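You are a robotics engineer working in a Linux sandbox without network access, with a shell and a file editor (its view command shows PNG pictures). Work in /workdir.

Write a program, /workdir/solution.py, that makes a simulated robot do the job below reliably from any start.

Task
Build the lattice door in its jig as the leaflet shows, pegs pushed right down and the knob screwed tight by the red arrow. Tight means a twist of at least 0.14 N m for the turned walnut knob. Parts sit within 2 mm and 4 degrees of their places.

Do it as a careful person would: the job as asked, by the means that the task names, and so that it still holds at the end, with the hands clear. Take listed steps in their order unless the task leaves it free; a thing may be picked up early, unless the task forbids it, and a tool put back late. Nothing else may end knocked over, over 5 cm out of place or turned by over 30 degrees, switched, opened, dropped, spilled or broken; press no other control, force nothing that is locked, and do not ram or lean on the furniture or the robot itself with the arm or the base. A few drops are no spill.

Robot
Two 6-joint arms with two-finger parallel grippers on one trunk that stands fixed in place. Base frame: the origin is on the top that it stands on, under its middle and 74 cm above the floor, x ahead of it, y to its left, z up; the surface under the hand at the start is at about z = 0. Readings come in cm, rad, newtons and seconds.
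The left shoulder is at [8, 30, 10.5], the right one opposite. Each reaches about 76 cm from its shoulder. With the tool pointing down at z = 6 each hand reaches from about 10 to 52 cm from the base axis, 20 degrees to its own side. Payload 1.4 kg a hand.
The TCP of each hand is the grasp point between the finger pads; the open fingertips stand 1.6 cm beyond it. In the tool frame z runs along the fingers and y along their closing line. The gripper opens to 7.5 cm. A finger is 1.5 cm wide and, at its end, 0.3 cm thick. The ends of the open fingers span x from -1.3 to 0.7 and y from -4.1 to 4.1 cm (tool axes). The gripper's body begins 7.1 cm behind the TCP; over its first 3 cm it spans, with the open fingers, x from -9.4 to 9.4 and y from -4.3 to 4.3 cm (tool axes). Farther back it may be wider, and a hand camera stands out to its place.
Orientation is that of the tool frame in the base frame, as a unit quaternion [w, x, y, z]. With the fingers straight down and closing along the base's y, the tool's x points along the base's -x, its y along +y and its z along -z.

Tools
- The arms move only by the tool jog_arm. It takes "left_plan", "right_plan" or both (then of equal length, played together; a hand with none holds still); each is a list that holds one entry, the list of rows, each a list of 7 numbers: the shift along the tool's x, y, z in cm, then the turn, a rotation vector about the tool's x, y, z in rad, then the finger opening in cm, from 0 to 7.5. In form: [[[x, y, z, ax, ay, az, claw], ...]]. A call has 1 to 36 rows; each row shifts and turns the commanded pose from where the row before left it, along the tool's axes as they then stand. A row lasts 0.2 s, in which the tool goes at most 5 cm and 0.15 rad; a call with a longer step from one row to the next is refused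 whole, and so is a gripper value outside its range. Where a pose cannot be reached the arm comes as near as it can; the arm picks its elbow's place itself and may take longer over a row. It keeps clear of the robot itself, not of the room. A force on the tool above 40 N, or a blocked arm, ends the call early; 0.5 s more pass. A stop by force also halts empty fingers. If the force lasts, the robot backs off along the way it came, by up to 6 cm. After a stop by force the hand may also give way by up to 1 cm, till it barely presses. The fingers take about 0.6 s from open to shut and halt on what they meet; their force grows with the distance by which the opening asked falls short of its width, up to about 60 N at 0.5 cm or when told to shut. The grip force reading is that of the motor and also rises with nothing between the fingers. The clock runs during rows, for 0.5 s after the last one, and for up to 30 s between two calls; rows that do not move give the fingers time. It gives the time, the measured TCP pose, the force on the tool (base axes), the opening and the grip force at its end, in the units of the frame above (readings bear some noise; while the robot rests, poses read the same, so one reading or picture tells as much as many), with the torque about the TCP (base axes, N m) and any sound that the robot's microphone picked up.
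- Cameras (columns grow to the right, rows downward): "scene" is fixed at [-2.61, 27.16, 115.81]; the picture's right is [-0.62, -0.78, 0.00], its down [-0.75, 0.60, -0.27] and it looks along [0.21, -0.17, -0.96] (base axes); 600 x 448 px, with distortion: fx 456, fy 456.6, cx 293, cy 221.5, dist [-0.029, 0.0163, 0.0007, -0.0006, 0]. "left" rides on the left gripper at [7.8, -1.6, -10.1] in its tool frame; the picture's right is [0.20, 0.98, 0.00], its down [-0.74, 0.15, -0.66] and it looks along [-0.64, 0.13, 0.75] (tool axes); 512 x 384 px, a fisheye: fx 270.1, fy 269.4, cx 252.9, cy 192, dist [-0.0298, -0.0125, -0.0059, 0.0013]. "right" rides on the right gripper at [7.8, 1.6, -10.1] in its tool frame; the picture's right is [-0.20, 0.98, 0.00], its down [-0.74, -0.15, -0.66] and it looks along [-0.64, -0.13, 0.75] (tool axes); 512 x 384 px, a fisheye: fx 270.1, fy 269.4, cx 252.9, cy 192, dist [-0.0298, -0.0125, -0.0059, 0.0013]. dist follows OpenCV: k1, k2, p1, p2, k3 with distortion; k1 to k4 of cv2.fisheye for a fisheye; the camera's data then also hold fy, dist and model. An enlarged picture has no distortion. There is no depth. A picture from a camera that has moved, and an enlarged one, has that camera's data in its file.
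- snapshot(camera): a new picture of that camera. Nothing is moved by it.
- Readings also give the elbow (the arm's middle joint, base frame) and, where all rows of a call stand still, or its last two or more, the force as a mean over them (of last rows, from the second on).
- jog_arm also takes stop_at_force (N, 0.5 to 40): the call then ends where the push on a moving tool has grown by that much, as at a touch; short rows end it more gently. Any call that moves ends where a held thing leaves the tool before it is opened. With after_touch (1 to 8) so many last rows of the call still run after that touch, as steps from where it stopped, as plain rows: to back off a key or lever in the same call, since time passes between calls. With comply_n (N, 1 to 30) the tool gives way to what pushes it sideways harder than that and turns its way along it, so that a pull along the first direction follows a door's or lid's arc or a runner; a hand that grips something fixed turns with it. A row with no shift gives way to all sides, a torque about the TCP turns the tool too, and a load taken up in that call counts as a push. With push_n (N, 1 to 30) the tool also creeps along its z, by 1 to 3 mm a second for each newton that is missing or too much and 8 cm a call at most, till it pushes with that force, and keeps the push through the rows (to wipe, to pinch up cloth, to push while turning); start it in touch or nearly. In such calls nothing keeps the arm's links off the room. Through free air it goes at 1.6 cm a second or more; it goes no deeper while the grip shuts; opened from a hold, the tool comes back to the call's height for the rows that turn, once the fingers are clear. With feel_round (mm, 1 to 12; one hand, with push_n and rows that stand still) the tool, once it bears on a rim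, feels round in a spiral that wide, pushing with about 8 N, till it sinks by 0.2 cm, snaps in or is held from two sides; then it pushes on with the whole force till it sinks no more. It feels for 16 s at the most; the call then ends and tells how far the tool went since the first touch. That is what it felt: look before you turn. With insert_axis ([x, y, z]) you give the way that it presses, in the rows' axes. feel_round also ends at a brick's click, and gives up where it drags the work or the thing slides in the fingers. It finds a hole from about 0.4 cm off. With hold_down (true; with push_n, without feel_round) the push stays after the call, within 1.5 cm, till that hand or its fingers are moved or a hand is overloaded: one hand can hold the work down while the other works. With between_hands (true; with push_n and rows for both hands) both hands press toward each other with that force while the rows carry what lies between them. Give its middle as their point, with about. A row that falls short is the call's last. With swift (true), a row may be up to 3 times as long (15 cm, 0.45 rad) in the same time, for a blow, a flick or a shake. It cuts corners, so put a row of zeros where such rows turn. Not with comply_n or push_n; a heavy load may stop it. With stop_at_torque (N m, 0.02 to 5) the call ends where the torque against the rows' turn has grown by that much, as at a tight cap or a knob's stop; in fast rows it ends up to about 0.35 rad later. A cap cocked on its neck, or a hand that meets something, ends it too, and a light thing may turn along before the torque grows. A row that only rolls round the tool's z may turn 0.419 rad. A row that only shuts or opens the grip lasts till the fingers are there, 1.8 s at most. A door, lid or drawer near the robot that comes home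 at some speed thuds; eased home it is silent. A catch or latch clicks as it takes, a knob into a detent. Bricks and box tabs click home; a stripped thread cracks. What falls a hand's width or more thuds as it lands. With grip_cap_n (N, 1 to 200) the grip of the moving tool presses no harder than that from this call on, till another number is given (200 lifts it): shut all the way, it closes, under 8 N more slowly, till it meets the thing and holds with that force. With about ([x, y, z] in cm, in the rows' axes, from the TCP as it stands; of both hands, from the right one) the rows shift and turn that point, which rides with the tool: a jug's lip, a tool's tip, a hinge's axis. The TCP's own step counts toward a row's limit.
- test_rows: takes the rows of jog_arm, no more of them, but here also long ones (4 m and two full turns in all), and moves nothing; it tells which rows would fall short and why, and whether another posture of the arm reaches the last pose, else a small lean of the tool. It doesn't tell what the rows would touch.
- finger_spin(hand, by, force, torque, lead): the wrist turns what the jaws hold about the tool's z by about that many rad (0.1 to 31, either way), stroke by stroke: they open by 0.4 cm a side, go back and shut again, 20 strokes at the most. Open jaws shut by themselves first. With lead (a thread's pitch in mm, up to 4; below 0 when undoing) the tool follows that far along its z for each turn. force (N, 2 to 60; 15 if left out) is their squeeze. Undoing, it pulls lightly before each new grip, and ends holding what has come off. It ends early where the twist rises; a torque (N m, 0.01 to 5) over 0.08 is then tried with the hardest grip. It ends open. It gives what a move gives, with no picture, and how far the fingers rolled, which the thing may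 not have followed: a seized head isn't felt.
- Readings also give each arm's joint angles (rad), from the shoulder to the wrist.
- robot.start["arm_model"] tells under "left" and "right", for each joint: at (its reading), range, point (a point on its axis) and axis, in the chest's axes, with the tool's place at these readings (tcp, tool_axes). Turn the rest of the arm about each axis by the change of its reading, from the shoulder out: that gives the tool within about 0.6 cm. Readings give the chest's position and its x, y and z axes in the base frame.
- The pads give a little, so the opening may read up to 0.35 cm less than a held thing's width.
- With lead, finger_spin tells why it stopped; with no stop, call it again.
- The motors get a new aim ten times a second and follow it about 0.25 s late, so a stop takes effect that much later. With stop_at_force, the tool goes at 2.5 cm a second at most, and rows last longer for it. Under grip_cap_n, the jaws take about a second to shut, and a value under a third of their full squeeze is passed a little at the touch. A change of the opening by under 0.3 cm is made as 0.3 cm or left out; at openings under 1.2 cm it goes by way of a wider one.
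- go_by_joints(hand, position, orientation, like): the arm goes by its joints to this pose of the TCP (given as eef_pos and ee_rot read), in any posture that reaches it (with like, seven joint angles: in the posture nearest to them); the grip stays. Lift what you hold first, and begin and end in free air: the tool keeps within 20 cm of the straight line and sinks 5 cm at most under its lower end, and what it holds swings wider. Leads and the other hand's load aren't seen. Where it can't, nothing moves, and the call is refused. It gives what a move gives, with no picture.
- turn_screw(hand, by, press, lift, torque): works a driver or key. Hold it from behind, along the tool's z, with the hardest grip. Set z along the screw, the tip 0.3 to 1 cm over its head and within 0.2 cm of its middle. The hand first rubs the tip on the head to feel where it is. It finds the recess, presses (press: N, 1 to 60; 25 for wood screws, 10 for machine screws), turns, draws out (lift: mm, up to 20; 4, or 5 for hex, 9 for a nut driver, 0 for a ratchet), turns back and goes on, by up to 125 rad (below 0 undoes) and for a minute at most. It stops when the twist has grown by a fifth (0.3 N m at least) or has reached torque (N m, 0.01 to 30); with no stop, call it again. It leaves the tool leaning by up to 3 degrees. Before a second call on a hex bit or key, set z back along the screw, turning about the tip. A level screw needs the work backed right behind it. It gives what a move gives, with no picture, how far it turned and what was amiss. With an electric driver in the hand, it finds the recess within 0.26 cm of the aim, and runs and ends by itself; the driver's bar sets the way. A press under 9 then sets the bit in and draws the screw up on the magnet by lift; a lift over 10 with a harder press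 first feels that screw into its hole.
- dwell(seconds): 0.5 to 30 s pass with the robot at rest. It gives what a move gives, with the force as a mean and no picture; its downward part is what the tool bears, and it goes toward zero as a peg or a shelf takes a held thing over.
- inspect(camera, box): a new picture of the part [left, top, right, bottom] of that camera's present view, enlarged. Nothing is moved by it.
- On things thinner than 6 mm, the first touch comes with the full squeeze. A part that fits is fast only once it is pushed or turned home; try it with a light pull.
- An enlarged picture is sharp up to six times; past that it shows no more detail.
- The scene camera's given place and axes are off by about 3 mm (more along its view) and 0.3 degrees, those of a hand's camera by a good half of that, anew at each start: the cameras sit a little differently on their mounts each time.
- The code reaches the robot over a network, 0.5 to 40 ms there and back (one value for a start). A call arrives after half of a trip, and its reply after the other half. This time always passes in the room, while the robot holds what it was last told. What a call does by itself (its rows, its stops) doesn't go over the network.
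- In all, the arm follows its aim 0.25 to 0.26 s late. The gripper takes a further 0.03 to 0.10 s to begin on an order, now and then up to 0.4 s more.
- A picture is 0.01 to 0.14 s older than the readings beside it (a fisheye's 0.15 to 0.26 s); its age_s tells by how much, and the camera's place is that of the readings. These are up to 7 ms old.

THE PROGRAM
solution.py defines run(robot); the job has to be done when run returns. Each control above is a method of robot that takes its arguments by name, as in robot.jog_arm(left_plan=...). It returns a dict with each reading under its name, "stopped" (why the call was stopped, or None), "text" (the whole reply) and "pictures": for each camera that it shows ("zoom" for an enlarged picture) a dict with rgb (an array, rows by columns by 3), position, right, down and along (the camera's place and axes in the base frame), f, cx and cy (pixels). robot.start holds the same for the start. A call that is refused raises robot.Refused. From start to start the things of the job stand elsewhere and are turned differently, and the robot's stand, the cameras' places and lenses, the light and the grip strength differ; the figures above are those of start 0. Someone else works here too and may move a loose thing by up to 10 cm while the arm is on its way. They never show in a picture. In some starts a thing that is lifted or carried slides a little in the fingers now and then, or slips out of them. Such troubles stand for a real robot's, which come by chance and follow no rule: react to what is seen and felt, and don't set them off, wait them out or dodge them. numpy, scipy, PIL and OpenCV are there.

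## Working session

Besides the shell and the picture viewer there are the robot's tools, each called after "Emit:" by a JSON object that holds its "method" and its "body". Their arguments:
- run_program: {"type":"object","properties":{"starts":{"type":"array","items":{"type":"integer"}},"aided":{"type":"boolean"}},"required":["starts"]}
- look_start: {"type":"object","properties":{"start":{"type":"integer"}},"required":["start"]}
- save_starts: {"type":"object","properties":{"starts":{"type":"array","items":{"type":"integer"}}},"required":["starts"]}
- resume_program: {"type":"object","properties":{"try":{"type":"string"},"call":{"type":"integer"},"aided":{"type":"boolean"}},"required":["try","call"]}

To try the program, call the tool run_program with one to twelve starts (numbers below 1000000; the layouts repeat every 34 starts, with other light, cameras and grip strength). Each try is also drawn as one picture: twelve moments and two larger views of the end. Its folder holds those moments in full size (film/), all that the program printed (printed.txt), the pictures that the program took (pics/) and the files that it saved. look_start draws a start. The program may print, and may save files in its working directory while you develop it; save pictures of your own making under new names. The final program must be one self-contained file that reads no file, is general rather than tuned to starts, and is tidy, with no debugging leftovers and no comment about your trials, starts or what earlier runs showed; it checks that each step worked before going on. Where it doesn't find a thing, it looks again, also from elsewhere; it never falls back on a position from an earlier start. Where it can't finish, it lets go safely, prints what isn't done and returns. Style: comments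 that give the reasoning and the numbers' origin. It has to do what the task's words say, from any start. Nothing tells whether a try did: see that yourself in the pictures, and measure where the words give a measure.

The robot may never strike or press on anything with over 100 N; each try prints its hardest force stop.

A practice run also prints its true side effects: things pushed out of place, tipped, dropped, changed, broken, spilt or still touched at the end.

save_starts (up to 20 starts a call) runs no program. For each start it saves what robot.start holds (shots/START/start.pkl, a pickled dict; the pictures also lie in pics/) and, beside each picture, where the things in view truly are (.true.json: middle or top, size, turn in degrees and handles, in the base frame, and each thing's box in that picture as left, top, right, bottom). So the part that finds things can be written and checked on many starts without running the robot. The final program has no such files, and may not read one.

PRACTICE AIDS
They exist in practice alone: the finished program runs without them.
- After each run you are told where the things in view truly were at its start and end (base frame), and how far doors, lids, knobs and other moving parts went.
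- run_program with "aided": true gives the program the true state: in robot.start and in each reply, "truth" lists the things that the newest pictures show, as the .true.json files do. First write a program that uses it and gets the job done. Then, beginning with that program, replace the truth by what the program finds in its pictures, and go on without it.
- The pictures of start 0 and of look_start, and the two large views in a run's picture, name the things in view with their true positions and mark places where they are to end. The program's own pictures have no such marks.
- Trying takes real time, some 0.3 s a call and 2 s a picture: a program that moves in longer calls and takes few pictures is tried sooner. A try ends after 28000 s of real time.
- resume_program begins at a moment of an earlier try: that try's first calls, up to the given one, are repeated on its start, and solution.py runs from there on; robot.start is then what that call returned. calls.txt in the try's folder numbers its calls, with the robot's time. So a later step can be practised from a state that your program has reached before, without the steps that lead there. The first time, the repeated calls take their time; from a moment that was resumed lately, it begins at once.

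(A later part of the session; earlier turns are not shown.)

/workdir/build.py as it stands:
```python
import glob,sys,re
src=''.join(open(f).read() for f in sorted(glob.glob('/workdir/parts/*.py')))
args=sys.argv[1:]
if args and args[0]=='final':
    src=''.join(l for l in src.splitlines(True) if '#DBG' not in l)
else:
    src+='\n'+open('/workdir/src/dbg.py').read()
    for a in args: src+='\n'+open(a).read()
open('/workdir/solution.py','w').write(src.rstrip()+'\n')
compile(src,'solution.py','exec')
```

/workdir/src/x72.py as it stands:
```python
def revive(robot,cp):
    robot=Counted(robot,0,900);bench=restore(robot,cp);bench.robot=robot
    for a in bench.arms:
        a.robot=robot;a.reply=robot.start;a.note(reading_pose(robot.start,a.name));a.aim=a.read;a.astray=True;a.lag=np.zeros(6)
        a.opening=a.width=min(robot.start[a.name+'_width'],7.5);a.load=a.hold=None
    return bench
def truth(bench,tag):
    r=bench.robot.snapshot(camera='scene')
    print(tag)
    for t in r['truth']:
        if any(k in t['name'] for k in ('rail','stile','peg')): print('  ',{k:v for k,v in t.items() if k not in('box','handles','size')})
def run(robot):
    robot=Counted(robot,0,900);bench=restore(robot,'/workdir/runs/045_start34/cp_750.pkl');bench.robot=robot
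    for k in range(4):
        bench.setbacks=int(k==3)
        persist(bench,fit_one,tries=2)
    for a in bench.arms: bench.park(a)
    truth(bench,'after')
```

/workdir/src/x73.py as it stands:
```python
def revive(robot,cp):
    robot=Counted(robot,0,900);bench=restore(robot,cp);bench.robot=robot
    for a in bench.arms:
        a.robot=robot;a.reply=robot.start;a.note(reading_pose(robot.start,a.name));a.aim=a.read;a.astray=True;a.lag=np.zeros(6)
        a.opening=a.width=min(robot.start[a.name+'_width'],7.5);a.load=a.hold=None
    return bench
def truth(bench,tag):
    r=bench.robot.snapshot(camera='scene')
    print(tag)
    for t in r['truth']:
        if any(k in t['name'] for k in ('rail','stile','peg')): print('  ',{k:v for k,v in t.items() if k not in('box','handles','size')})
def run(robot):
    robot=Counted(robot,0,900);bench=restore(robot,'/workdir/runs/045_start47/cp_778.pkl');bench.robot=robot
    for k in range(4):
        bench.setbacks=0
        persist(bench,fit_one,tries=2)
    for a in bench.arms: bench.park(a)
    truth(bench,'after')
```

Emit:
{"method": "resume_program", "body": {"try": "045_start34", "call": 750, "aided": true}}

```text
start 34: the program ran to its end; ended at 892 s after 377 calls; force stops 0; side effects: none; picture: runs/049_start34/film.png
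truly, at the start (base frame, cm): studded cherry stile middle [29.1, 36.9, 1.2], turned 4.0 degrees; cherry door rail middle [26.5, 51.0, 0.8], turned -175.0 degrees; plain cherry stile middle [36.3, 42.4, 0.8], turned -180.0 degrees; cherry door rail middle [26.8, 62.9, 0.8], turned -19.0 degrees; long lattice bar middle [49.7, 3.9, 0.6], turned -101.0 degrees; long lattice bar middle [33.5, -5.5, 1.5], turned 0.0 degrees; short lattice bar middle [33.5, -8.5, 1.5], turned 0.0 degrees; short lattice bar middle [14.1, -26.5, 0.6], turned 97.0 degrees; short lattice bar middle [33.5, -14.5, 1.5], turned 0.0 degrees; pointed walnut brace middle [45.6, -33.4, 0.6], turned -42.0 degrees; walnut peg middle [27.8, -22.0, 2.3], turned 179.0 degrees; pointed walnut brace middle [60.0, -17.2, 0.6], turned -79.0 degrees; walnut peg middle [27.7, -37.5, 1.4], turned -71.0 degrees; pointed walnut brace middle [46.6, -17.0, 0.2], turned 117.0 degrees; walnut peg middle [39.1, -26.5, 2.3], turned -90.0 degrees; pointed walnut brace middle [20.6, -34.0, 0.6], turned -42.0 degrees
truly, at the end (base frame, cm): studded cherry stile middle [25.4, 17.0, 2.4], turned -90.0 degrees; cherry door rail middle [34.0, 28.1, 2.0], turned 180.0 degrees; plain cherry stile middle [42.5, 17.0, 2.0], turned 90.0 degrees; cherry door rail middle [33.9, 6.0, 2.0], turned 0.0 degrees; long lattice bar middle [49.7, 3.9, 0.6], turned -101.0 degrees; long lattice bar middle [33.5, -5.5, 1.5], turned 0.0 degrees; short lattice bar middle [33.5, -8.5, 1.5], turned 0.0 degrees; short lattice bar middle [14.1, -26.5, 0.6], turned 97.0 degrees; short lattice bar middle [33.5, -14.5, 1.5], turned 0.0 degrees; pointed walnut brace middle [45.6, -33.4, 0.6], turned -42.0 degrees; walnut peg middle [25.4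, 6.0, 2.6], turned 146.0 degrees; pointed walnut brace middle [60.0, -17.2, 0.6], turned -79.0 degrees; walnut peg middle [42.5, 28.0, 2.6], turned 93.0 degrees; pointed walnut brace middle [46.6, -17.0, 0.2], turned 117.0 degrees; walnut peg middle [42.5, 5.9, 2.6], turned 56.0 degrees; pointed walnut brace middle [20.6, -34.0, 0.6], turned -42.0 degrees
after
   {'name': 'studded cherry stile', 'centre': [25.4, 17.0, 2.4], 'yaw': -90.0, 'tilt': 0, 'foot_top_z': [1.2, 3.6]}
   {'name': 'cherry door rail', 'centre': [34.0, 28.1, 2.0], 'yaw': 180.0, 'tilt': 0, 'foot_top_z': [1.2, 2.8]}
   {'name': 'plain cherry stile', 'centre': [42.5, 17.0, 2.0], 'yaw': 90.0, 'tilt': 0, 'foot_top_z': [1.2, 2.8]}
   {'name': 'cherry door rail', 'centre': [33.9, 6.0, 2.0], 'yaw': 0.0, 'tilt': 0, 'foot_top_z': [1.2, 2.8]}
   {'name': 'walnut peg', 'centre': [25.4, 6.0, 2.6], 'yaw': 146.0, 'tilt': 0, 'foot_top_z': [1.2, 4.0]}
   {'name': 'walnut peg', 'centre': [42.5, 28.0, 2.6], 'yaw': 93.0, 'tilt': 0, 'foot_top_z': [1.2, 4.0]}
   {'name': 'walnut peg', 'centre': [42.5, 5.9, 2.6], 'yaw': 56.0, 'tilt': 0, 'foot_top_z': [1.2, 4.0]}
```

```bash
cd /workdir && grep -E "CARRY|reseat|RESEAT|attempt|TROUBLE|tamp|refit rail" runs/049_start34/log.txt | cut -c1-200; sed -e "s#045_start34/cp_750#045_start47/cp_778#" -e 's/int(k==3)/0/' src/x72.py > src/x73.py; python3 build.py src/x73.py
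```

```text
   0 CARRY peg right cost 0.5 +z [ 27.978 -22.223   2.3  ] None  spare 2.0  
   7   attempt 0 [ 1 -1  1] [0. 0. 0. 0. 0. 0.]
  23   tamp [1.233 0.648 0.389]
  30   refit rail 0.62 144 [ 0.808 -0.278  0.401] [0.065 0.073]
  30   refit rail 0.68 426 [-0.264 -0.31  -0.155] [0.044 0.017]
  32 CARRY peg right cost 1.5 +z [ 41.451 -21.179   2.3  ] [15.975  0.292  1.4  ]  spare 2.0  
  47 CARRY peg left cost 0.0 +z [15.951  0.318  1.4  ] None  spare 2.0  
  55   attempt 0 [1 1 1] [0. 0. 0. 0. 0. 0.]
  72   tamp [-0.039 -0.12   0.455]
  79   refit rail 0.38 484 [0.409 1.219 0.845] [0.074 0.028]
  79   refit rail 0.58 412 [-0.09  -0.272 -0.348] [0.047 0.031]
  79 CARRY peg right cost 1.5 +z [ 39.189 -27.073   2.32 ] [15.975  0.292  1.4  ]  spare 2.0  
  90 CARRY peg left cost 0.0 +z [16.009  0.349  1.4  ] None  spare 2.0  
 102   reseat [-0. -1. -0.] [ 0.125 -0.179 -0.001]
 104   attempt 0 [1 1 1] [ 0.11   0.087 -0.08  -0.095  0.052  0.028]
 121   tamp [-0.842  0.692 -0.339]
 127   refit rail 0.67 329 [-0.684  0.41  -0.003] [0.045 0.026]
 127   refit rail 0.46 353 [-0.104 -0.595 -0.059] [0.046 0.024]
 128 CARRY peg right cost 1.6 +z [ 27.228 -37.675   1.4  ] [15.975  0.292  1.4  ]  spare 2.0  
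 138 CARRY peg left cost 0.2 +z [15.91   0.354  1.4  ] None  spare 2.0  
 150   reseat [-0. -1. -0.] [-0.034 -0.111 -0.202]
 155   reseat [0. 1. 0.] [ 0.02   0.176 -0.128]
 157   attempt 0 [1 1 1] [ 0.044 -0.054 -0.057 -0.064  0.455  0.263]
 175   tamp [ 0.307 -0.859 -0.45 ]
 182   refit rail 0.49 465 [-0.866 -0.114 -0.354] [0.046 0.022]
```

Emit:
{"method": "resume_program", "body": {"try": "045_start47", "call": 778, "aided": true}}

```text
start 47: the program ran to its end; ended at 972 s after 387 calls; force stops 0; side effects: none; picture: runs/050_start47/film.png
truly, at the start (base frame, cm): studded cherry stile middle [40.0, 40.6, 1.2], turned 7.0 degrees; cherry door rail middle [13.9, 63.1, 0.8], turned 85.0 degrees; plain cherry stile middle [37.4, 49.4, 0.8], turned -2.0 degrees; cherry door rail middle [41.5, 65.6, 0.8], turned -153.0 degrees; long lattice bar middle [15.6, 7.8, 0.6], turned 162.0 degrees; long lattice bar middle [17.8, 31.3, 0.6], turned 80.0 degrees; short lattice bar middle [12.1, -6.0, 0.6], turned -142.0 degrees; short lattice bar middle [33.5, -6.5, 1.5], turned 0.0 degrees; short lattice bar middle [33.5, -9.5, 1.5], turned 0.0 degrees; pointed walnut brace middle [43.5, -3.2, 1.5], turned -152.0 degrees; walnut peg middle [34.4, -24.7, 1.4], turned 148.0 degrees; pointed walnut brace middle [52.0, -7.7, 0.6], turned -168.0 degrees; walnut peg middle [38.0, -19.5, 2.3], turned 56.0 degrees; pointed walnut brace middle [40.6, -27.9, 0.6], turned -1.0 degrees; walnut peg middle [44.4, -21.2, 2.3], turned -124.0 degrees; pointed walnut brace middle [30.7, -32.5, 0.6], turned 31.0 degrees
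truly, at the end (base frame, cm): studded cherry stile middle [25.4, 22.0, 2.4], turned -90.0 degrees; cherry door rail middle [34.0, 10.9, 2.0], turned 0.0 degrees; plain cherry stile middle [42.6, 21.9, 2.0], turned 90.0 degrees; cherry door rail middle [34.0, 33.0, 2.0], turned 180.0 degrees; long lattice bar middle [15.6, 7.8, 0.6], turned 162.0 degrees; long lattice bar middle [17.8, 31.3, 0.6], turned 80.0 degrees; short lattice bar middle [12.1, -6.0, 0.6], turned -142.0 degrees; short lattice bar middle [33.5, -6.5, 1.5], turned 0.0 degrees; short lattice bar middle [33.5, -9.5, 1.5], turned 0.0 degrees; pointed walnut brace middle [43.5, -3.2, 1.5], turned -152.0 degrees; walnut peg middle [25.4, 10.9, 2.6], turned -55.0 degrees; pointed walnut brace middle [52.0, -7.7, 0.6], turned -168.0 degrees; pointed walnut brace middle [40.6, -27.9, 0.6], turned -1.0 degrees; walnut peg middle [42.6, 10.9, 2.6], turned 80.0 degrees; pointed walnut brace middle [30.7, -32.5, 0.6], turned 31.0 degrees; walnut peg middle [42.6, 33.0, 2.6], turned 8.0 degrees
after
   {'name': 'studded cherry stile', 'centre': [25.4, 22.0, 2.4], 'yaw': -90.0, 'tilt': 0, 'foot_top_z': [1.2, 3.6]}
   {'name': 'cherry door rail', 'centre': [34.0, 10.9, 2.0], 'yaw': 0.0, 'tilt': 0, 'foot_top_z': [1.2, 2.8]}
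   {'name': 'plain cherry stile', 'centre': [42.6, 21.9, 2.0], 'yaw': 90.0, 'tilt': 0, 'foot_top_z': [1.2, 2.8]}
   {'name': 'cherry door rail', 'centre': [34.0, 33.0, 2.0], 'yaw': 180.0, 'tilt': 0, 'foot_top_z': [1.2, 2.8]}
   {'name': 'walnut peg', 'centre': [25.4, 10.9, 2.6], 'yaw': -55.0, 'tilt': 0, 'foot_top_z': [1.2, 4.0]}
   {'name': 'walnut peg', 'centre': [25.5, 33.0, 2.6], 'yaw': -124.0, 'tilt': 0, 'foot_top_z': [1.2, 4.0]}
   {'name': 'walnut peg', 'centre': [42.6, 10.9, 2.6], 'yaw': 80.0, 'tilt': 0, 'foot_top_z': [1.2, 4.0]}
```

```bash
cd /workdir && grep -E "CARRY|reseat|RESEAT|attempt|TROUBLE|tamp|refit rail" runs/050_start47/log.txt | cut -c1-200
```

```text
   0 CARRY peg right cost 0.9 +z [ 33.945 -24.242   1.4  ] None  spare 2.0  
   8   attempt 0 [1 1 1] [0. 0. 0. 0. 0. 0.]
  27   tamp [-1.28   1.415  0.165]
  32   refit rail 0.26 430 [ 0.721 -2.229  0.112] [0.091 0.044]
  32   refit rail 0.62 485 [-0.137 -0.577  0.01 ] [0.044 0.029]
  37   refit rail 0.46 406 [ 0.507 -1.786  0.562] [0.096 0.028]
  37   refit rail 0.56 450 [ 0.668 -0.535 -0.013] [0.063 0.029]
  39 CARRY peg right cost 1.5 +z [ 37.699 -18.938   2.3  ] [ 8.99  -0.025  1.4  ]  spare 2.0  
  54 CARRY peg left cost 0.0 +z [ 9.032 -0.014  1.4  ] None  spare 2.0  
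  64   attempt 0 [1 1 1] [0. 0. 0. 0. 0. 0.]
  79   tamp [-0.014 -0.409  0.424]
  86   refit rail 0.27 465 [ 0.474 -2.267 -0.143] [0.085 0.045]
  87 CARRY peg right cost 1.5 +z [ 44.094 -20.769   2.3  ] [ 8.99  -0.025  1.4  ]  spare 2.0  
  99 CARRY peg left cost 0.0 +z [8.977 0.066 1.4  ] None  spare 2.0  
 111   reseat [-0. -1. -0.] [ 0.131 -0.162 -0.026]
 113   attempt 0 [1 1 1] [ 0.468  0.135 -0.035 -0.208  0.001  0.241]
 130   tamp [-0.561  0.439  0.511]
 135   refit rail 0.61 268 [-0.221 -0.295  0.316] [0.071 0.019]
 135 CARRY peg right cost 1.5 +z [ 50.845 -24.413   1.4  ] [ 8.99  -0.025  1.4  ]  spare 2.0  
 146 CARRY peg left cost 0.0 +z [9.027 0.046 1.4  ] None  spare 2.0  
 156   reseat [0. 1. 0.] [-0.136  0.184 -0.126]
 158   attempt 0 [ 1 -1  1] [ 0.345  0.057 -0.03  -0.035  0.205  0.159]
 172   tamp [-0.616  0.402 -0.37 ]
 178   refit rail 0.61 148 [ 0.246 -0.503  0.011] [0.066 0.066]
 178   refit rail 0.57 400 [-0.433 -0.023 -0.319] [0.05  0.017]
```

```bash
cd /workdir && show(){ awk -v a=$2 -v b=$3 '$1>=a && $1<=b' runs/045_start$1/log.txt | grep -vE "^ *[0-9]+ +(hold|align|side|sight|grasp|width)" | cut -c1-150; }
echo == 50; show 50 1200 1420 | head -100; echo == 35; show 35 1300 1350; echo == 34; show 34 3040 3085
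```

```text
== 50
1202          [0.6 0.5 3.6] far [0.2 3.2] roll 0.1
1205    seen  [0.3 0.7 3.5] far [0.3 3.4] roll -0.0
1209          [0.3 0.6 3.5] far [-0.2  3.5] roll 0.2
1211          [ 0.7 -0.4 25.2] far [-0.2 24. ] roll 0.2
1211   attempt 2 [ 1 -1  1] [-0.474  0.28  -0.338  0.5    0.232 -0.237]
1218    above [-2.  -2.1 14.3] far [-2.2 19.8] roll 19.8
1219          [-2.1 -1.8  9.3] far [-2.8 14.1] roll 20.0
1220          [ 2.5 -0.5  9.5] far [-2.1 12.4] roll 20.2
1221          [ 2.4 -0.5 10.2] far [-2.4  9.8] roll 20.3
1223          [ 2.7  1.5 10.4] far [1.1 8.3] roll 20.1
1225          [ 2.6  1.9 10.3] far [1.7 7.8] roll 0.6
1226          [ 0.3 -0.1  2.5] far [0.2 2.4] roll 0.5
1230    seen  [-0.5  0.1  3.2] far [-0.2  3. ] roll 0.6
1232          [ 0.7 -0.1  3.6] far [-0.7  2.3] roll 0.7
1236    seen  [0.8 0.4 3.3] far [-0.3  2.1] roll 0.9
1239          [-0.5  0.5  2.8] far [0.1 2.8] roll 0.4
1243    seen  [-0.6  0.6  2.9] far [0.2 3.2] roll 0.1
1247          [ 1.1 -0.2  3.3] far [-0.4  2.6] roll 0.5
1250    seen  [1.2 0.2 3.2] far [-0.3  2.3] roll 0.6
1254          [-0.2  0.6  3. ] far [0.4 2.6] roll 0.6
1257    seen  [-0.8  0.6  3.1] far [0.2 3.1] roll 0.2
1260          [0.7 0.3 3.4] far [0.1 2.5] roll 0.3
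1263    seen  [1.2 0.5 3.5] far [0.1 2.3] roll 0.5
1266          [-0.4  0.9  3.4] far [1.  2.5] roll 0.4
1269    seen  [-0.3  0.4  3.7] far [0.7 3.1] roll 0.0
1273          [1.  0.2 4. ] far [0.2 2.5] roll 0.5
1277    seen  [1.2 0.5 3.9] far [0.4 2.5] roll 0.7
1281          [1.3 0.7 4.1] far [0.9 2.6] roll 0.5
1283          [-0.8 -0.1 23.2] far [ 0.1 24.6] roll 0.3
1283   attempt 3 [-1 -1  1] [-0.436  0.23  -0.366  0.66   0.074 -0.268]
1290    above [-1.3 -2.  16.2] far [-1.6 22.1] roll 19.9
1291          [-4.  -1.4  7.3] far [-3.  13.5] roll 20.2
1292          [ 2.9 -0.4  8.9] far [-3.3 11.5] roll 20.3
1294          [ 2.9 -0.3 10.7] far [-2.9 10. ] roll 20.3
1295          [ 2.3  2.3 10. ] far [1.4 8.9] roll 20.0
1297          [1.3 2.2 6.6] far [1.7 4.8] roll 0.9
1298          [-0.4 -0.2  2.5] far [-0.3  1.8] roll 0.4
1302    seen  [-0.5  0.   3.2] far [0.4 2.6] roll 0.8
1304          [1.1 0.1 2.8] far [0.2 2. ] roll 0.6
1307    seen  [ 0.4 -0.   3.4] far [-0.2  2.9] roll 0.5
1310          [-1.5  0.5  2.6] far [0.3 3.5] roll 0.3
1313    seen  [-1.2  0.3  2.6] far [-0.2  3.2] roll 0.5
1315          [ 0.4 -0.3  3.3] far [-0.7  2.7] roll 0.6
1319    seen  [ 0.8 -0.   3.9] far [-0.   2.5] roll 0.4
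1322          [0.3 1.1 3.6] far [0.7 3. ] roll 0.3
1325    seen  [0.2 0.8 3.6] far [0.2 3.6] roll 0.2
1329          [0.5 0.9 3.9] far [0.2 3.6] roll 0.4
1332    seen  [0.3 0.9 4. ] far [0.3 2.9] roll 0.5
1336          [0.7 1.1 4. ] far [1.  3.5] roll 0.3
1339    seen  [0.3 0.6 3.6] far [0.4 3.2] roll 0.3
1343          [0.5 0.6 3.4] far [-0.   3.6] roll 0.6
1346    seen  [0.3 0.7 3.4] far [0.3 3.5] roll 0.6
1350          [0.1 0.6 3.6] far [0.1 3.7] roll 0.5
1351          [ 1.1  0.5 24.8] far [ 0.2 23.1] roll 0.5
1351 TROUBLE the short bar does not go in
1359   set down [ 0.012 -0.125  0.682  0.267  0.078  0.211]
1366   bearings right 1 [-0.133 -0.108  0.084]
1370 id [18.438 -0.197  0.6  ] 2 [('short', '+z', 1329, (802, 613, 0.3, 0.4)), ('short', '+z', 1289, (595, 808, 0.4, 0.3)), ('short', '-z', 1270, (749
1370    round short bar [906 836 836 906]
1370 [0, 0, 0, 0, 2, 4, 0, 1] bra+z(13,-24,0.6) bra+z(13,-13,0.6) bra+z(21,-72,0.6) kno+z(9,-47,1.2) bra+z(48,-37,0.6) sho+z(62,-57,0.6) sho+z(19,0,0.
1394 CARRY short bar right cost 0.5 +z [18.621  0.164  0.6  ] None  spare 2.0  
1403   SYNC right False [-0.336 -0.374 -0.528  0.517 -0.437 -0.272]
1406   watched True
1406   attempt 0 [ 1 -1  1] [0. 0. 0. 0. 0. 0.]
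1413    above [-2.1 -2.6 15.5] far [-2.4 20.3] roll 20.1
1414          [-2.6 -1.4  8.2] far [-1.6 14.1] roll 20.0
1415          [ 2.4 -0.6  7.7] far [-2.6 11.9] roll 20.5
1417          [ 2.4 -0.4  9. ] far [-2.5 10.2] roll 20.4
1418          [2.3 1.4 9.8] far [-0.6  9.1] roll 20.2
1420          [2.4 1.7 5.9] far [1.5 4.4] roll 0.6
== 35
1300    seen  [-0.1 -0.7 -0.9] far [-0.7 -0.3] roll -0.5
1303          [-0.1 -0.6 -0.4] far [-0.5 -0. ] roll -0.2
1311   refit short bar 0.75 363 [ 1.177 -0.91   0.056] [0.115 0.023]
1311   refit brace 0.66 194 [ 0.691 -0.642  0.327] [0.182 0.034]
1311   review 0.75 302 1 [[0.6, -1.3, -0.2], [0.7, -1.3, -0.0]]
1311   refit brace 0.76 206 [ 0.026 -1.624 -0.613] [0.127 0.028]
1311 CARRY brace right cost 1.4 +z [ 28.567 -27.122   1.5  ] None  spare 2.0  
1320   watched True
1320   attempt 0 [1 1 1] [0. 0. 0. 0. 0. 0.]
1323 TROUBLE the right hand cannot reach its goal
1330   set down [ 0.02   0.064  0.346  0.011 -0.198  0.02 ]
1333   bearings left 1 [-0.063  0.128  0.016]
1336   bearings left 1 [ 0.025  0.061 -0.021]
1337   bearings left 1 [ 0.051 -0.161  0.052]
1339 id [16.675  0.035  0.6  ] 2 [('brace', '+z', 940, (482, 491, 0.2, 0.0)), ('brace', '+z', 937, (489, 483, 0.2, 0.0)), ('brace', '+z', 529, (383, 1
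1341   bearings left 1 [-0.052  0.004 -0.046]
1343   bearings left 1 [ 0.101 -0.03   0.039]
1346   bearings left 1 [0.015 0.023 0.044]
1349 id [26.664  9.652  3.32 ] 3 [] []
1349 [0, 0, 0, 0, 0, 2, 0, 1] bra+z(19,-41,0.6) kno-x(15,-30,1.3) bra+z(17,0,0.6)
== 34
3040   refit long bar 0.70 619 [ 0.534 -0.498  0.057] [0.07  0.021]
3040   refit brace 0.69 191 [ 1.242  0.495 -0.482] [0.164 0.035]
3040   review 0.74 300 1 [[-0.9, 0.2, 0.4], [-0.9, 0.2, 0.2]]
3040   refit brace 0.78 206 [0.065 1.023 0.239] [0.15  0.028]
3041 CARRY brace right cost 2.9 +y [ 46.811 -17.877   0.2  ] [ 9.883 -2.518  0.6  ] RELAY spare 2.0  
3057 TROUBLE the brace is not to be seen in the fingers
3060   set down [-0.099  0.049  0.04  -0.204  0.235 -0.065]
3063   bearings right 1 [ 0.133 -0.136  0.092]
3067   bearings right 1 [ 0.095 -0.128 -0.183]
3068 id [15.207 -1.777  0.6  ] 2 [('brace', '+z', 993, (597, 509, 0.4, 0.1)), ('brace', '+z', 971, (504, 587, 0.4, 0.1)), ('brace', '+y', 210, (183, 8
3068 [0, 0, 0, 0, 0, 2, 0, 1] kno+z(26,-26,2.1) bra+z(60,-19,0.6) bra+z(15,-2,0.6)
```

```bash
cd /workdir; ls; ls parts; wc -l parts/*.py; cat build.py
```

```text
build.py
lg.sh
lg2.sh
mont.py
parts
pics
runs
shots
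solution.py
src
start0
tmp
00_head.py
10_shapes.py
15_things.py
20_vision.py
30_arm.py
40_bench.py
50_survey.py
60_handling.py
70_plan.py
80_fitting.py
85_knob.py
90_job.py
   103 parts/00_head.py
    85 parts/10_shapes.py
   215 parts/15_things.py
   249 parts/20_vision.py
   388 parts/30_arm.py
   217 parts/40_bench.py
   525 parts/50_survey.py
   227 parts/60_handling.py
   221 parts/70_plan.py
   302 parts/80_fitting.py
   112 parts/85_knob.py
   176 parts/90_job.py
  2820 total
import glob,sys,re
src=''.join(open(f).read() for f in sorted(glob.glob('/workdir/parts/*.py')))
args=sys.argv[1:]
if args and args[0]=='final':
    src=''.join(l for l in src.splitlines(True) if '#DBG' not in l)
else:
    src+='\n'+open('/workdir/src/dbg.py').read()
    for a in args: src+='\n'+open(a).read()
open('/workdir/solution.py','w').write(src.rstrip()+'\n')
compile(src,'solution.py','exec')
```

```bash
cd /workdir; cat parts/80_fitting.py
```

```text
# ------------------------------------------------------------------------------------------------- fitting

# The play of the joints is less than the arms' stick and slip, so each part is led in by touch, as by hand. It
# comes down with one end raised (lift), leaning (roll) and set back (along, across), till its lowest corner is
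# below the height at which it has to fit between others (entry) by sink. It slides till that corner meets the
# walls, is laid level and righted along them, and then goes down. The frame has walls on one side only; a stile
# could wander 0.3 cm from them, so it is held against them (bias, in N) till it is let go.
Lead = collections.namedtuple("Lead", "entry sink lift roll along across sides bias", defaults=(0,))
STILE_LEAD = Lead(0.54, 0.54, 0.9, 0, 0.3, 0.1, (-1,), 2)
BAR_LEAD = Lead(1.2, 0.17, 0.5, 0.35, 0.14, 0.22, (1, -1))
LEADS = {STUDDED: STILE_LEAD, PLAIN: STILE_LEAD, RAIL: Lead(0.8, 0.8, 1.15, 0, 0.3, 0.14, (1,)),
         PEG: Lead(1.6, 0.15, 0, 0.3, 0, 0.3, (1, -1)), LONG: BAR_LEAD, SHORT: BAR_LEAD,
         BRACE: Lead(1.2, 0.4, 0.7, 0, 0.35, 0, (1,)), KNOB: Lead(0.8, 0, 0, 0, 0, 0, (1,))}


def door(bench):
    return [(JIG, bench.jig)] + [(thing.kind.shape, thing.pose) for thing in bench.placed.values()]


def refit(bench, views, slots, doubt=0.05):
    """Fit parts of the door anew, within its plane. One that is in full view and does not show has come out."""
    for slot in list(slots):
        thing = bench.placed[slot]
        others = [(JIG, bench.jig, -0.03)]
        others += [(other.kind.shape, other.pose, -0.01) for other in bench.placed.values() if other is not thing]
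        fit = match(views, [(thing.kind.shape, thing.pose)], thing.pose,
                    [doubt, doubt, 1e-3, 1e-4, 1e-4, 1e-4 if thing.kind.round else doubt / thing.kind.half[0]], others)
        if fit.score < 0.17 and fit.support > 150:
            del bench.placed[slot]
            raise Trouble(f"the {thing.kind.name} has come out again")
        if fit.score > 0.12:
            thing.pose = fit.motion @ thing.pose
        if slot is list(bench.placed)[-1] or fit.score < 0.3 or gap(fit.motion, np.eye(4))[1] > 0.003: log("  refit %s %.2f %d" % (thing.kind.name, fit.score, fit.support), 10 * deg(untwist(inv(bench.jig @ slot.pose) @ thing.pose))[[0, 1, 5]] * [1, 1, 0.1], fit.covariance is not None and 10 * np.sqrt(np.diag(fit.covariance))[:2])  #DBG


def review(bench, arm, slot, where, turn=0.0):
    """Look at the newest part from aslant (from a side that is turned by turn) and from above, and learn how the
    door's parts now lie. Returns the part's pose, if it shows, and the views from above."""
    kind, corners = slot.kind, apply(bench.jig, [(a * 11, b * 13.5, BOARD) for a, b in CORNERS])
    points = carried(where, kind.spheres)[:, :3]
    points, newest = np.vstack([points + 2.5 * way for way in (X, Y, -X, -Y)]), [(kind.shape, where, 0.3)]
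    slants = [where[:3, :3] @ rot(turn * Z) @ rot(slant * X) @ Z for slant in (-0.7, 0.7)]
    choices = [choice for distance in (19, 25, 32) for side in slants
               for choice in bench.vantages(arm, points, distance, side)[:4]]
    aslant = [bench.view(arm, points)] if bench.go_to_one(arm, choices) else []
    if aslant and not arm.locate(aslant + [bench.view(arm)], door(bench), newest):
        aslant = []
    distances = np.add((25, 30, 35), 3 * abs(turn))
    if not any(bench.go_to_one(arm, bench.vantages(arm, corners, distance)) for distance in distances):
        return None, []
    views = [bench.view(arm, np.vstack([corner, blend(pose(corner), bench.jig, 1.08)[:3, 3] + BOARD * Z,
                                        (corner + corners) / 2])) for corner in corners]
    if not arm.locate(views, [(JIG, bench.jig)], bench.bodies(0.1)[1:] + newest):
        return None, []
    refit(bench, views, bench.placed)
    tilt = 0.1 / max(kind.half[0], 2.5)
    doubt = [0.08, 0.08, 0.2, 0.03, tilt, tilt / 2]
    fit = match(aslant + views, [(kind.shape, where)], where, doubt, bench.bodies(-0.02))
    ends = apply(where, np.outer((-1, 1), kind.half * X))  #DBG
    log("  review %.2f %d" % (fit.score, fit.support), len(aslant), np.round(10 * (apply(fit.motion, ends) - ends), 1).tolist())  #DBG
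    for view in aslant: dump("review", view, fit)  #DBG
    return (fit.motion @ where if fit.sound else None), views


def confirm(bench, arm, slot):
    """Book the newest part as home if one of three reviews finds it there: its ends within 0.19 cm of their places
    and no more than 0.15 cm too high. Otherwise it counts as loose again."""
    kind, ends, seen = slot.kind, np.outer((-1, 1), slot.kind.half * X), None
    for turn in (0, 0.8, -0.8):
        where = slot_pose(bench, slot)
        found, views = review(bench, arm, slot, where, turn)
        if found is not None:
            seen, misses = found, apply(found, ends) - apply(where, ends)
            if np.abs(misses[:, :2]).max() < 0.19 and misses[:, 2].max() < 0.15:
                bench.placed[slot] = Thing(kind, where)
                return refit(bench, views, [slot])
    if seen is not None:
        bench.loose.append(Thing(kind, seen))
    raise Trouble(f"the {kind.name} is not home")


def watch(bench, arm, where, leaning):
    """A hand's camera hardly sees how high the ends of a part in its own fingers are. So the other hand goes
    to look on from the side, clear of the part's way: from here, by a leaning pose, to its place."""
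    other, kind = bench.other(arm), arm.load
    postures = (arm.reach(part @ inv(arm.hold), -1) for part in (shifted(where, 5 * Z), leaning, where))
    here, lean, home = (arm.spheres(arm.q if q is None else q) for q in postures)
    points = apply(where, np.outer((-1, -0.7, 0, 0.7, 1), kind.half * X) + Z)
    abeam, choices = (arm.tool if kind.round else where)[:3, 1], []  # the fingers' closing line
    for distance in (22, 28, 35, 42):
        for tool, q in bench.vantages(other, points, distance + 0.4 * kind.half[0]):
            eye = apply(tool, other.mount[:3, 3])
            sight = unit(eye - points[2])
            hidden = shaded(eye, points, np.vstack([home[home[:, 3] > 1.5], other.trunk(q)])).mean()
            if abs(sight @ abeam) > 0.3 and sight[2] > 0.45 and hidden < 0.5:
                cost = distance / 25 - 3 * min(abs(sight @ abeam), 0.65) - sight[2] + 3 * hidden
                choices.append((cost + framing(other, tool, points), tool, q))
    choices.sort(key=lambda choice: choice[0])
    return bench.go_to_one(other, [choice[1:] for choice in choices], np.vstack([here, lean, home]))


def side_view(bench, arm, kind, where):
    """The watching hand's view of a part over the door, with that hand's place put right by the door."""
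    points = carried(where, kind.spheres)[:, :3]
    view = bench.view(arm, np.vstack([points + 3.5 * way for way in (X, Y, -X, -Y)]))
    before = arm.tool  #DBG
    whole = bench.view(arm, apply(bench.jig, JIG.rows[:, :3]))
    fit = arm.locate([view, whole], door(bench), [(kind.shape, where, 0.15)])
    log("  side", fit and "%.2f %d" % (fit.score, fit.support), (arm.tool - before)[:3, 3], "eye", unit(view.camera[:3, 3] - where[:3, 3]) @ where[:3, :3])  #DBG
    dump("side", view, fit)  #DBG
    return [view] if fit else []


def align(bench, arm, watched):
    """Over the door, learn where the hand truly is and how the part sits in it."""
    kind = arm.load
    views = close_ups(bench, arm, kind, arm.tool @ arm.hold)
    held = [(kind.shape, arm.tool @ arm.hold, 0.1)]
    before = arm.tool  #DBG
    fit = arm.locate(views + [bench.view(arm)], door(bench), held)
    log("  align", fit and "%.2f %d" % (fit.score, fit.support), (arm.tool - before)[:3, 3], fit and deg(np.sqrt(np.diag(fit.covariance))))  #DBG
    dump("align", views[0], fit)  #DBG
    beside = side_view(bench, bench.other(arm), kind, arm.tool @ arm.hold) if watched else []
    if beside:
        measure_hold(bench, arm, beside, [2, 0.3, 2, 0.3, 1.5, 0.3])
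    return fit is not None and measure_hold(bench, arm, views + beside, [0.5, 1, 0.3, 1, 0.1, 1])


class Guide:
    """Moves a held part about its place. Its state tells how the leading corner is shifted (along, across, height)
    and the part turned about it (lift, roll, swerve), and how hard it pushes (forth, aside, down) and where
    (spot: 1 at the leading end, -1 at the other). Forth and aside are toward the walls."""

    def __init__(self, arm, where, end, side):
        self.arm, self.where, self.signs, kind = arm, where, np.array([end, side, 1]), arm.load
        self.corner = kind.half * [0 if kind.round else end, side * (kind is not BRACE), -1]
        self.length = 2 * kind.half[0]
        self.state = dict.fromkeys("along across height lift roll swerve forth aside down spot".split(), 0.0)

    def tool(self, along, across, height, lift, roll, swerve, **_):
        end, side, _ = self.signs
        axes = rot(-end * side * swerve / self.length * Z) @ rot(end * lift / self.length * Y) @ rot(-side * roll * X)
        part = self.where @ pose(self.corner + self.signs * (along, across, height), axes) @ pose(-self.corner)
        return part @ inv(self.arm.hold)

    def push(self, forth, aside, down, spot, **_):
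        force = self.where[:3, :3] @ (self.signs * (forth, aside, -down))
        return apply(self.arm.hold, self.corner * [spot, 1, 1]), force

    def steer(self, **changes):
        self.state.update(changes)
        self.arm.steer(self.tool(**self.state))

    def go(self, *legs):
        """Each leg is a number of rows and the changes that are made evenly over them."""
        states = []
        for rows, changes in legs:
            states += [{key: value + k / rows * (changes.get(key, value) - value) for key, value in self.state.items()}
                       for k in range(1, rows + 1)]
            self.state = states[-1]
        self.arm.glide([self.tool(**state) for state in states], [self.push(**state) for state in states])
        self.tell()  #DBG

    def tell(self, tag=""):  #DBG
        now = inv(self.where) @ self.arm.tool @ self.arm.hold  #DBG
        log("   %-5s" % tag, np.round(10 * (apply(now, self.corner) - self.corner) * self.signs, 1), "far", np.round(10 * (apply(now, self.corner * [-1, 1, 1]) - self.corner * [-1, 1, 1]) * self.signs, 1)[1:], "roll %.1f" % np.degrees(rotvec(now[:3, :3])[0]))  #DBG

    def offset(self):
        """How far the part's middle is from home, along and across."""
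        return ((inv(self.where) @ self.arm.tool @ self.arm.hold)[:3, 3] * self.signs)[:2]

    def height(self, ends=None):
        """How far the higher end, or the highest of these points, is from home."""
        ends = np.outer((1, -1), self.corner * X) if ends is None else ends
        return (apply(inv(self.where) @ self.arm.tool @ self.arm.hold, ends) - ends)[:, 2].max()


def lead_in(bench, guide, lead, watched):
    """One try at bringing a part home. Wood slides on wood at about half the force that presses it."""
    arm, kind = guide.arm, guide.arm.load
    guide.steer(height=lead.entry + 1.5)
    align(bench, arm, watched)
    guide.steer(along=-lead.along, across=-lead.across, lift=lead.lift, roll=lead.roll, spot=1, height=lead.entry + 1.2,
                swerve=-0.25 * lead.across * bool(lead.lift))
    guide.steer(height=lead.entry + 0.7)
    align(bench, arm, False)
    guide.steer(height=lead.entry + 0.3)
    guide.tell("above")  #DBG
    guide.go((3, dict(height=lead.entry - lead.sink)), (2, dict(down=1.2 * (kind is not BRACE))))
    for down in (2.2, 3.2, 4.2):  # the friction in the joints may keep the corner from sinking
        if guide.height(guide.corner[None]) > lead.entry - 0.04:
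            guide.go((2, dict(down=down)))
    if lead.lift:
        # On its slope, a leaning corner runs to the wall by itself; the far end must not follow it over the rim.
        beside = dict(across=-0.04, swerve=-lead.across) if lead.roll else {}
        guide.go((6, dict(along=0, forth=2.8 if lead.roll else 2, **beside)))
        guide.go((5, dict(lift=0, spot=0, down=2, forth=1.5)))
    if lead.across:
        guide.go((5, dict(across=0, swerve=0, aside=1.5 if lead.roll else 3, forth=0.7 * guide.state["forth"])))
    else:
        guide.go((1, dict(spot=-1, down=1.5)), (3, dict(swerve=0.15)), (6, dict(swerve=-0.15)),
                 (3, dict(swerve=0, spot=0)))
    if lead.roll:
        guide.go((8, dict(roll=0, down=2.5, forth=0.5 * guide.state["forth"], aside=1)))
    lower = min(guide.state["height"], max(guide.height() - 0.3, 0))
    guide.go((2, dict(forth=0, aside=lead.bias, down=3)), (3, dict(height=lower)))
    for k in range(8):
        if guide.height() < 0.45 or not lead.roll:
            align(bench, arm, watched)
            guide.tell("seen")  #DBG
        height = guide.height()
        if np.linalg.norm(guide.offset()) > 0.5:
            return False
        if height < (0.5 if kind is PEG else 0.15) or height > lead.entry - 0.25 and k > (0 if lead.roll else 1):
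            break
        # Rock it all round, and the most toward its place.
        pushes = np.clip(-15 * guide.offset(), -3, 3) + (2 + 0.5 * k) * np.array([(-1, 0), (0, -1), (1, 0), (0, 1)])
        rocking = [(3, dict(forth=a, aside=b)) for a, b in (*pushes, (0, lead.bias))]
        guide.go((1, dict(height=max(height - 0.2, 0))), *rocking)
    # A peg that has entered is never pulled out again, as the rail may come along; it is tamped down afterward.
    return guide.height() < (1.1 if kind is PEG else 0.15 if watched else 0.3)


def press_in(bench, arm, where, lead, side, watched):
    """Lead a part in, from either end in turn, and press it home."""
    for attempt in range(4):
        guide = Guide(arm, where, (1, -1)[attempt % 2], side)
        log("  attempt", attempt, guide.signs, deg(arm.lag))  #DBG
        if lead_in(bench, guide, lead, watched):
            guide.go((3, dict(height=0, down=5)), (2, {}), (3, dict(down=0.5)))
            return
        guide.go((2, dict(forth=0, aside=0, down=0)), (5, dict(height=lead.entry + 1.5)))
        if watched and "other arm" in arm.reply["text"]:
            bench.park(bench.other(arm))
            watched = False
    raise Trouble(f"the {arm.load.name} does not go in")


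def tamp(arm, where):
    """Push a peg right down with the shut fingertips, which may have met the rail while they held it."""
    axes = arm.tool[:3, :3]
    heights = TIP_CORNERS @ axes[2]
    tip = TIP_CORNERS[heights < heights.min() + 0.1].mean(axis=0)
    home = pose(where[:3, 3] + PEG.half[2] * Z - axes @ tip, axes)
    arm.play(opening=0)
    for height in (2.2, 1.5):
        arm.steer(shifted(home, height * Z))
    ramp = [(1.1, 0), (0.7, 0), (0.3, 0), (0, 0), (0, 4), (0, 8), (0, 12), (0, 12), (0, 12), (0, 6)]  # cm and N
    arm.glide([shifted(home, height * Z) for height, _ in ramp], [(tip, -force * Z) for _, force in ramp])
    log("  tamp", 10 * (arm.tool - home)[:3, 3])  #DBG
    arm.rise(HOVER)


def reseat_rail(bench, arm, slot):
    """A peg that is rocked in can tip its rail and swing the other end onto the stile's shoulder, which hardly shows
    from above. So the peg for that end, still in the fingers, first pushes it outward, lightly enough to leave a
    seated rail as it is. After a setback it pushes inward before that, in case the end lies on the jig's stop."""
    rail, x, y, _ = slot.guides[0]
    if not bench.setbacks and not any(other.kind is PEG and other.guides[0][0] is rail for other in bench.placed):
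        return
    middle = apply(bench.jig, (0.7 * x, y, BOARD + 0.9 + PEG.half[2]))  # with its foot clear of the pane and the stop
    outward, axes = np.sign(y) * bench.jig[:3, 1], (arm.tool @ arm.hold)[:3, :3]
    for way in [-outward] * bool(bench.setbacks) + [outward]:
        touch = pose(middle - (RAIL.half[1] + PEG.half[0]) * way, axes) @ inv(arm.hold)
        start = shifted(touch, -1.6 * way)
        if all(arm.reach(goal, 0.02) is not None for goal in (shifted(start, 3 * Z), start, touch)):
            arm.steer(shifted(start, 3 * Z))
            align(bench, arm, False)
            for height in (1, 0):
                arm.steer(shifted(start, height * Z))
            goals = line(start, touch, 0.15) + [touch] * 4
            arm.glide(goals, [(arm.hold[:3, 3], force * way) for force in np.linspace(0, 1.6, len(goals))])
            log("  reseat", way.round(1), (arm.tool - touch)[:3, 3] @ bench.jig[:3, :3])  #DBG
            arm.glide([start, shifted(start, 3 * Z)])
            bench.placed[rail].pose = slot_pose(bench, rail)
        else: log("  NO RESEAT")  #DBG


def insert(bench, arm, slot, grip):
    kind, where, lead = slot.kind, slot_pose(bench, slot), LEADS[slot.kind]
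    carry_over(bench, arm, grip, where)
    if kind is PEG:
        reseat_rail(bench, arm, slot)
        where = slot_pose(bench, slot)
    if kind.round:
        arm.hold = arm.hold @ turned(heading(arm.hold[1, :3]) * Z - math.pi / 2 * Z)
        where = where @ turned(heading((inv(where) @ arm.tool @ arm.hold)[:3, 0]) * Z)
    leaning = {side: where @ pose((lead.entry + 1) * Z) @ turned(-side * lead.roll * X) for side in lead.sides}
    side = max(leaning, key=lambda s: slack(arm.reach(leaning[s] @ inv(arm.hold), -1)))
    watched = watch(bench, arm, where, leaning[side])
    log("  watched", watched)  #DBG
    if kind is KNOB:
        return start_thread(bench, arm, where, watched)
    press_in(bench, arm, where, lead, side, watched)
    bench.hints.append(where[:3, 3])
    let_go(arm, SPARES[1])
    if kind is PEG:
        tamp(arm, where)
    confirm(bench, arm, slot)
    bench.hints.pop()
```

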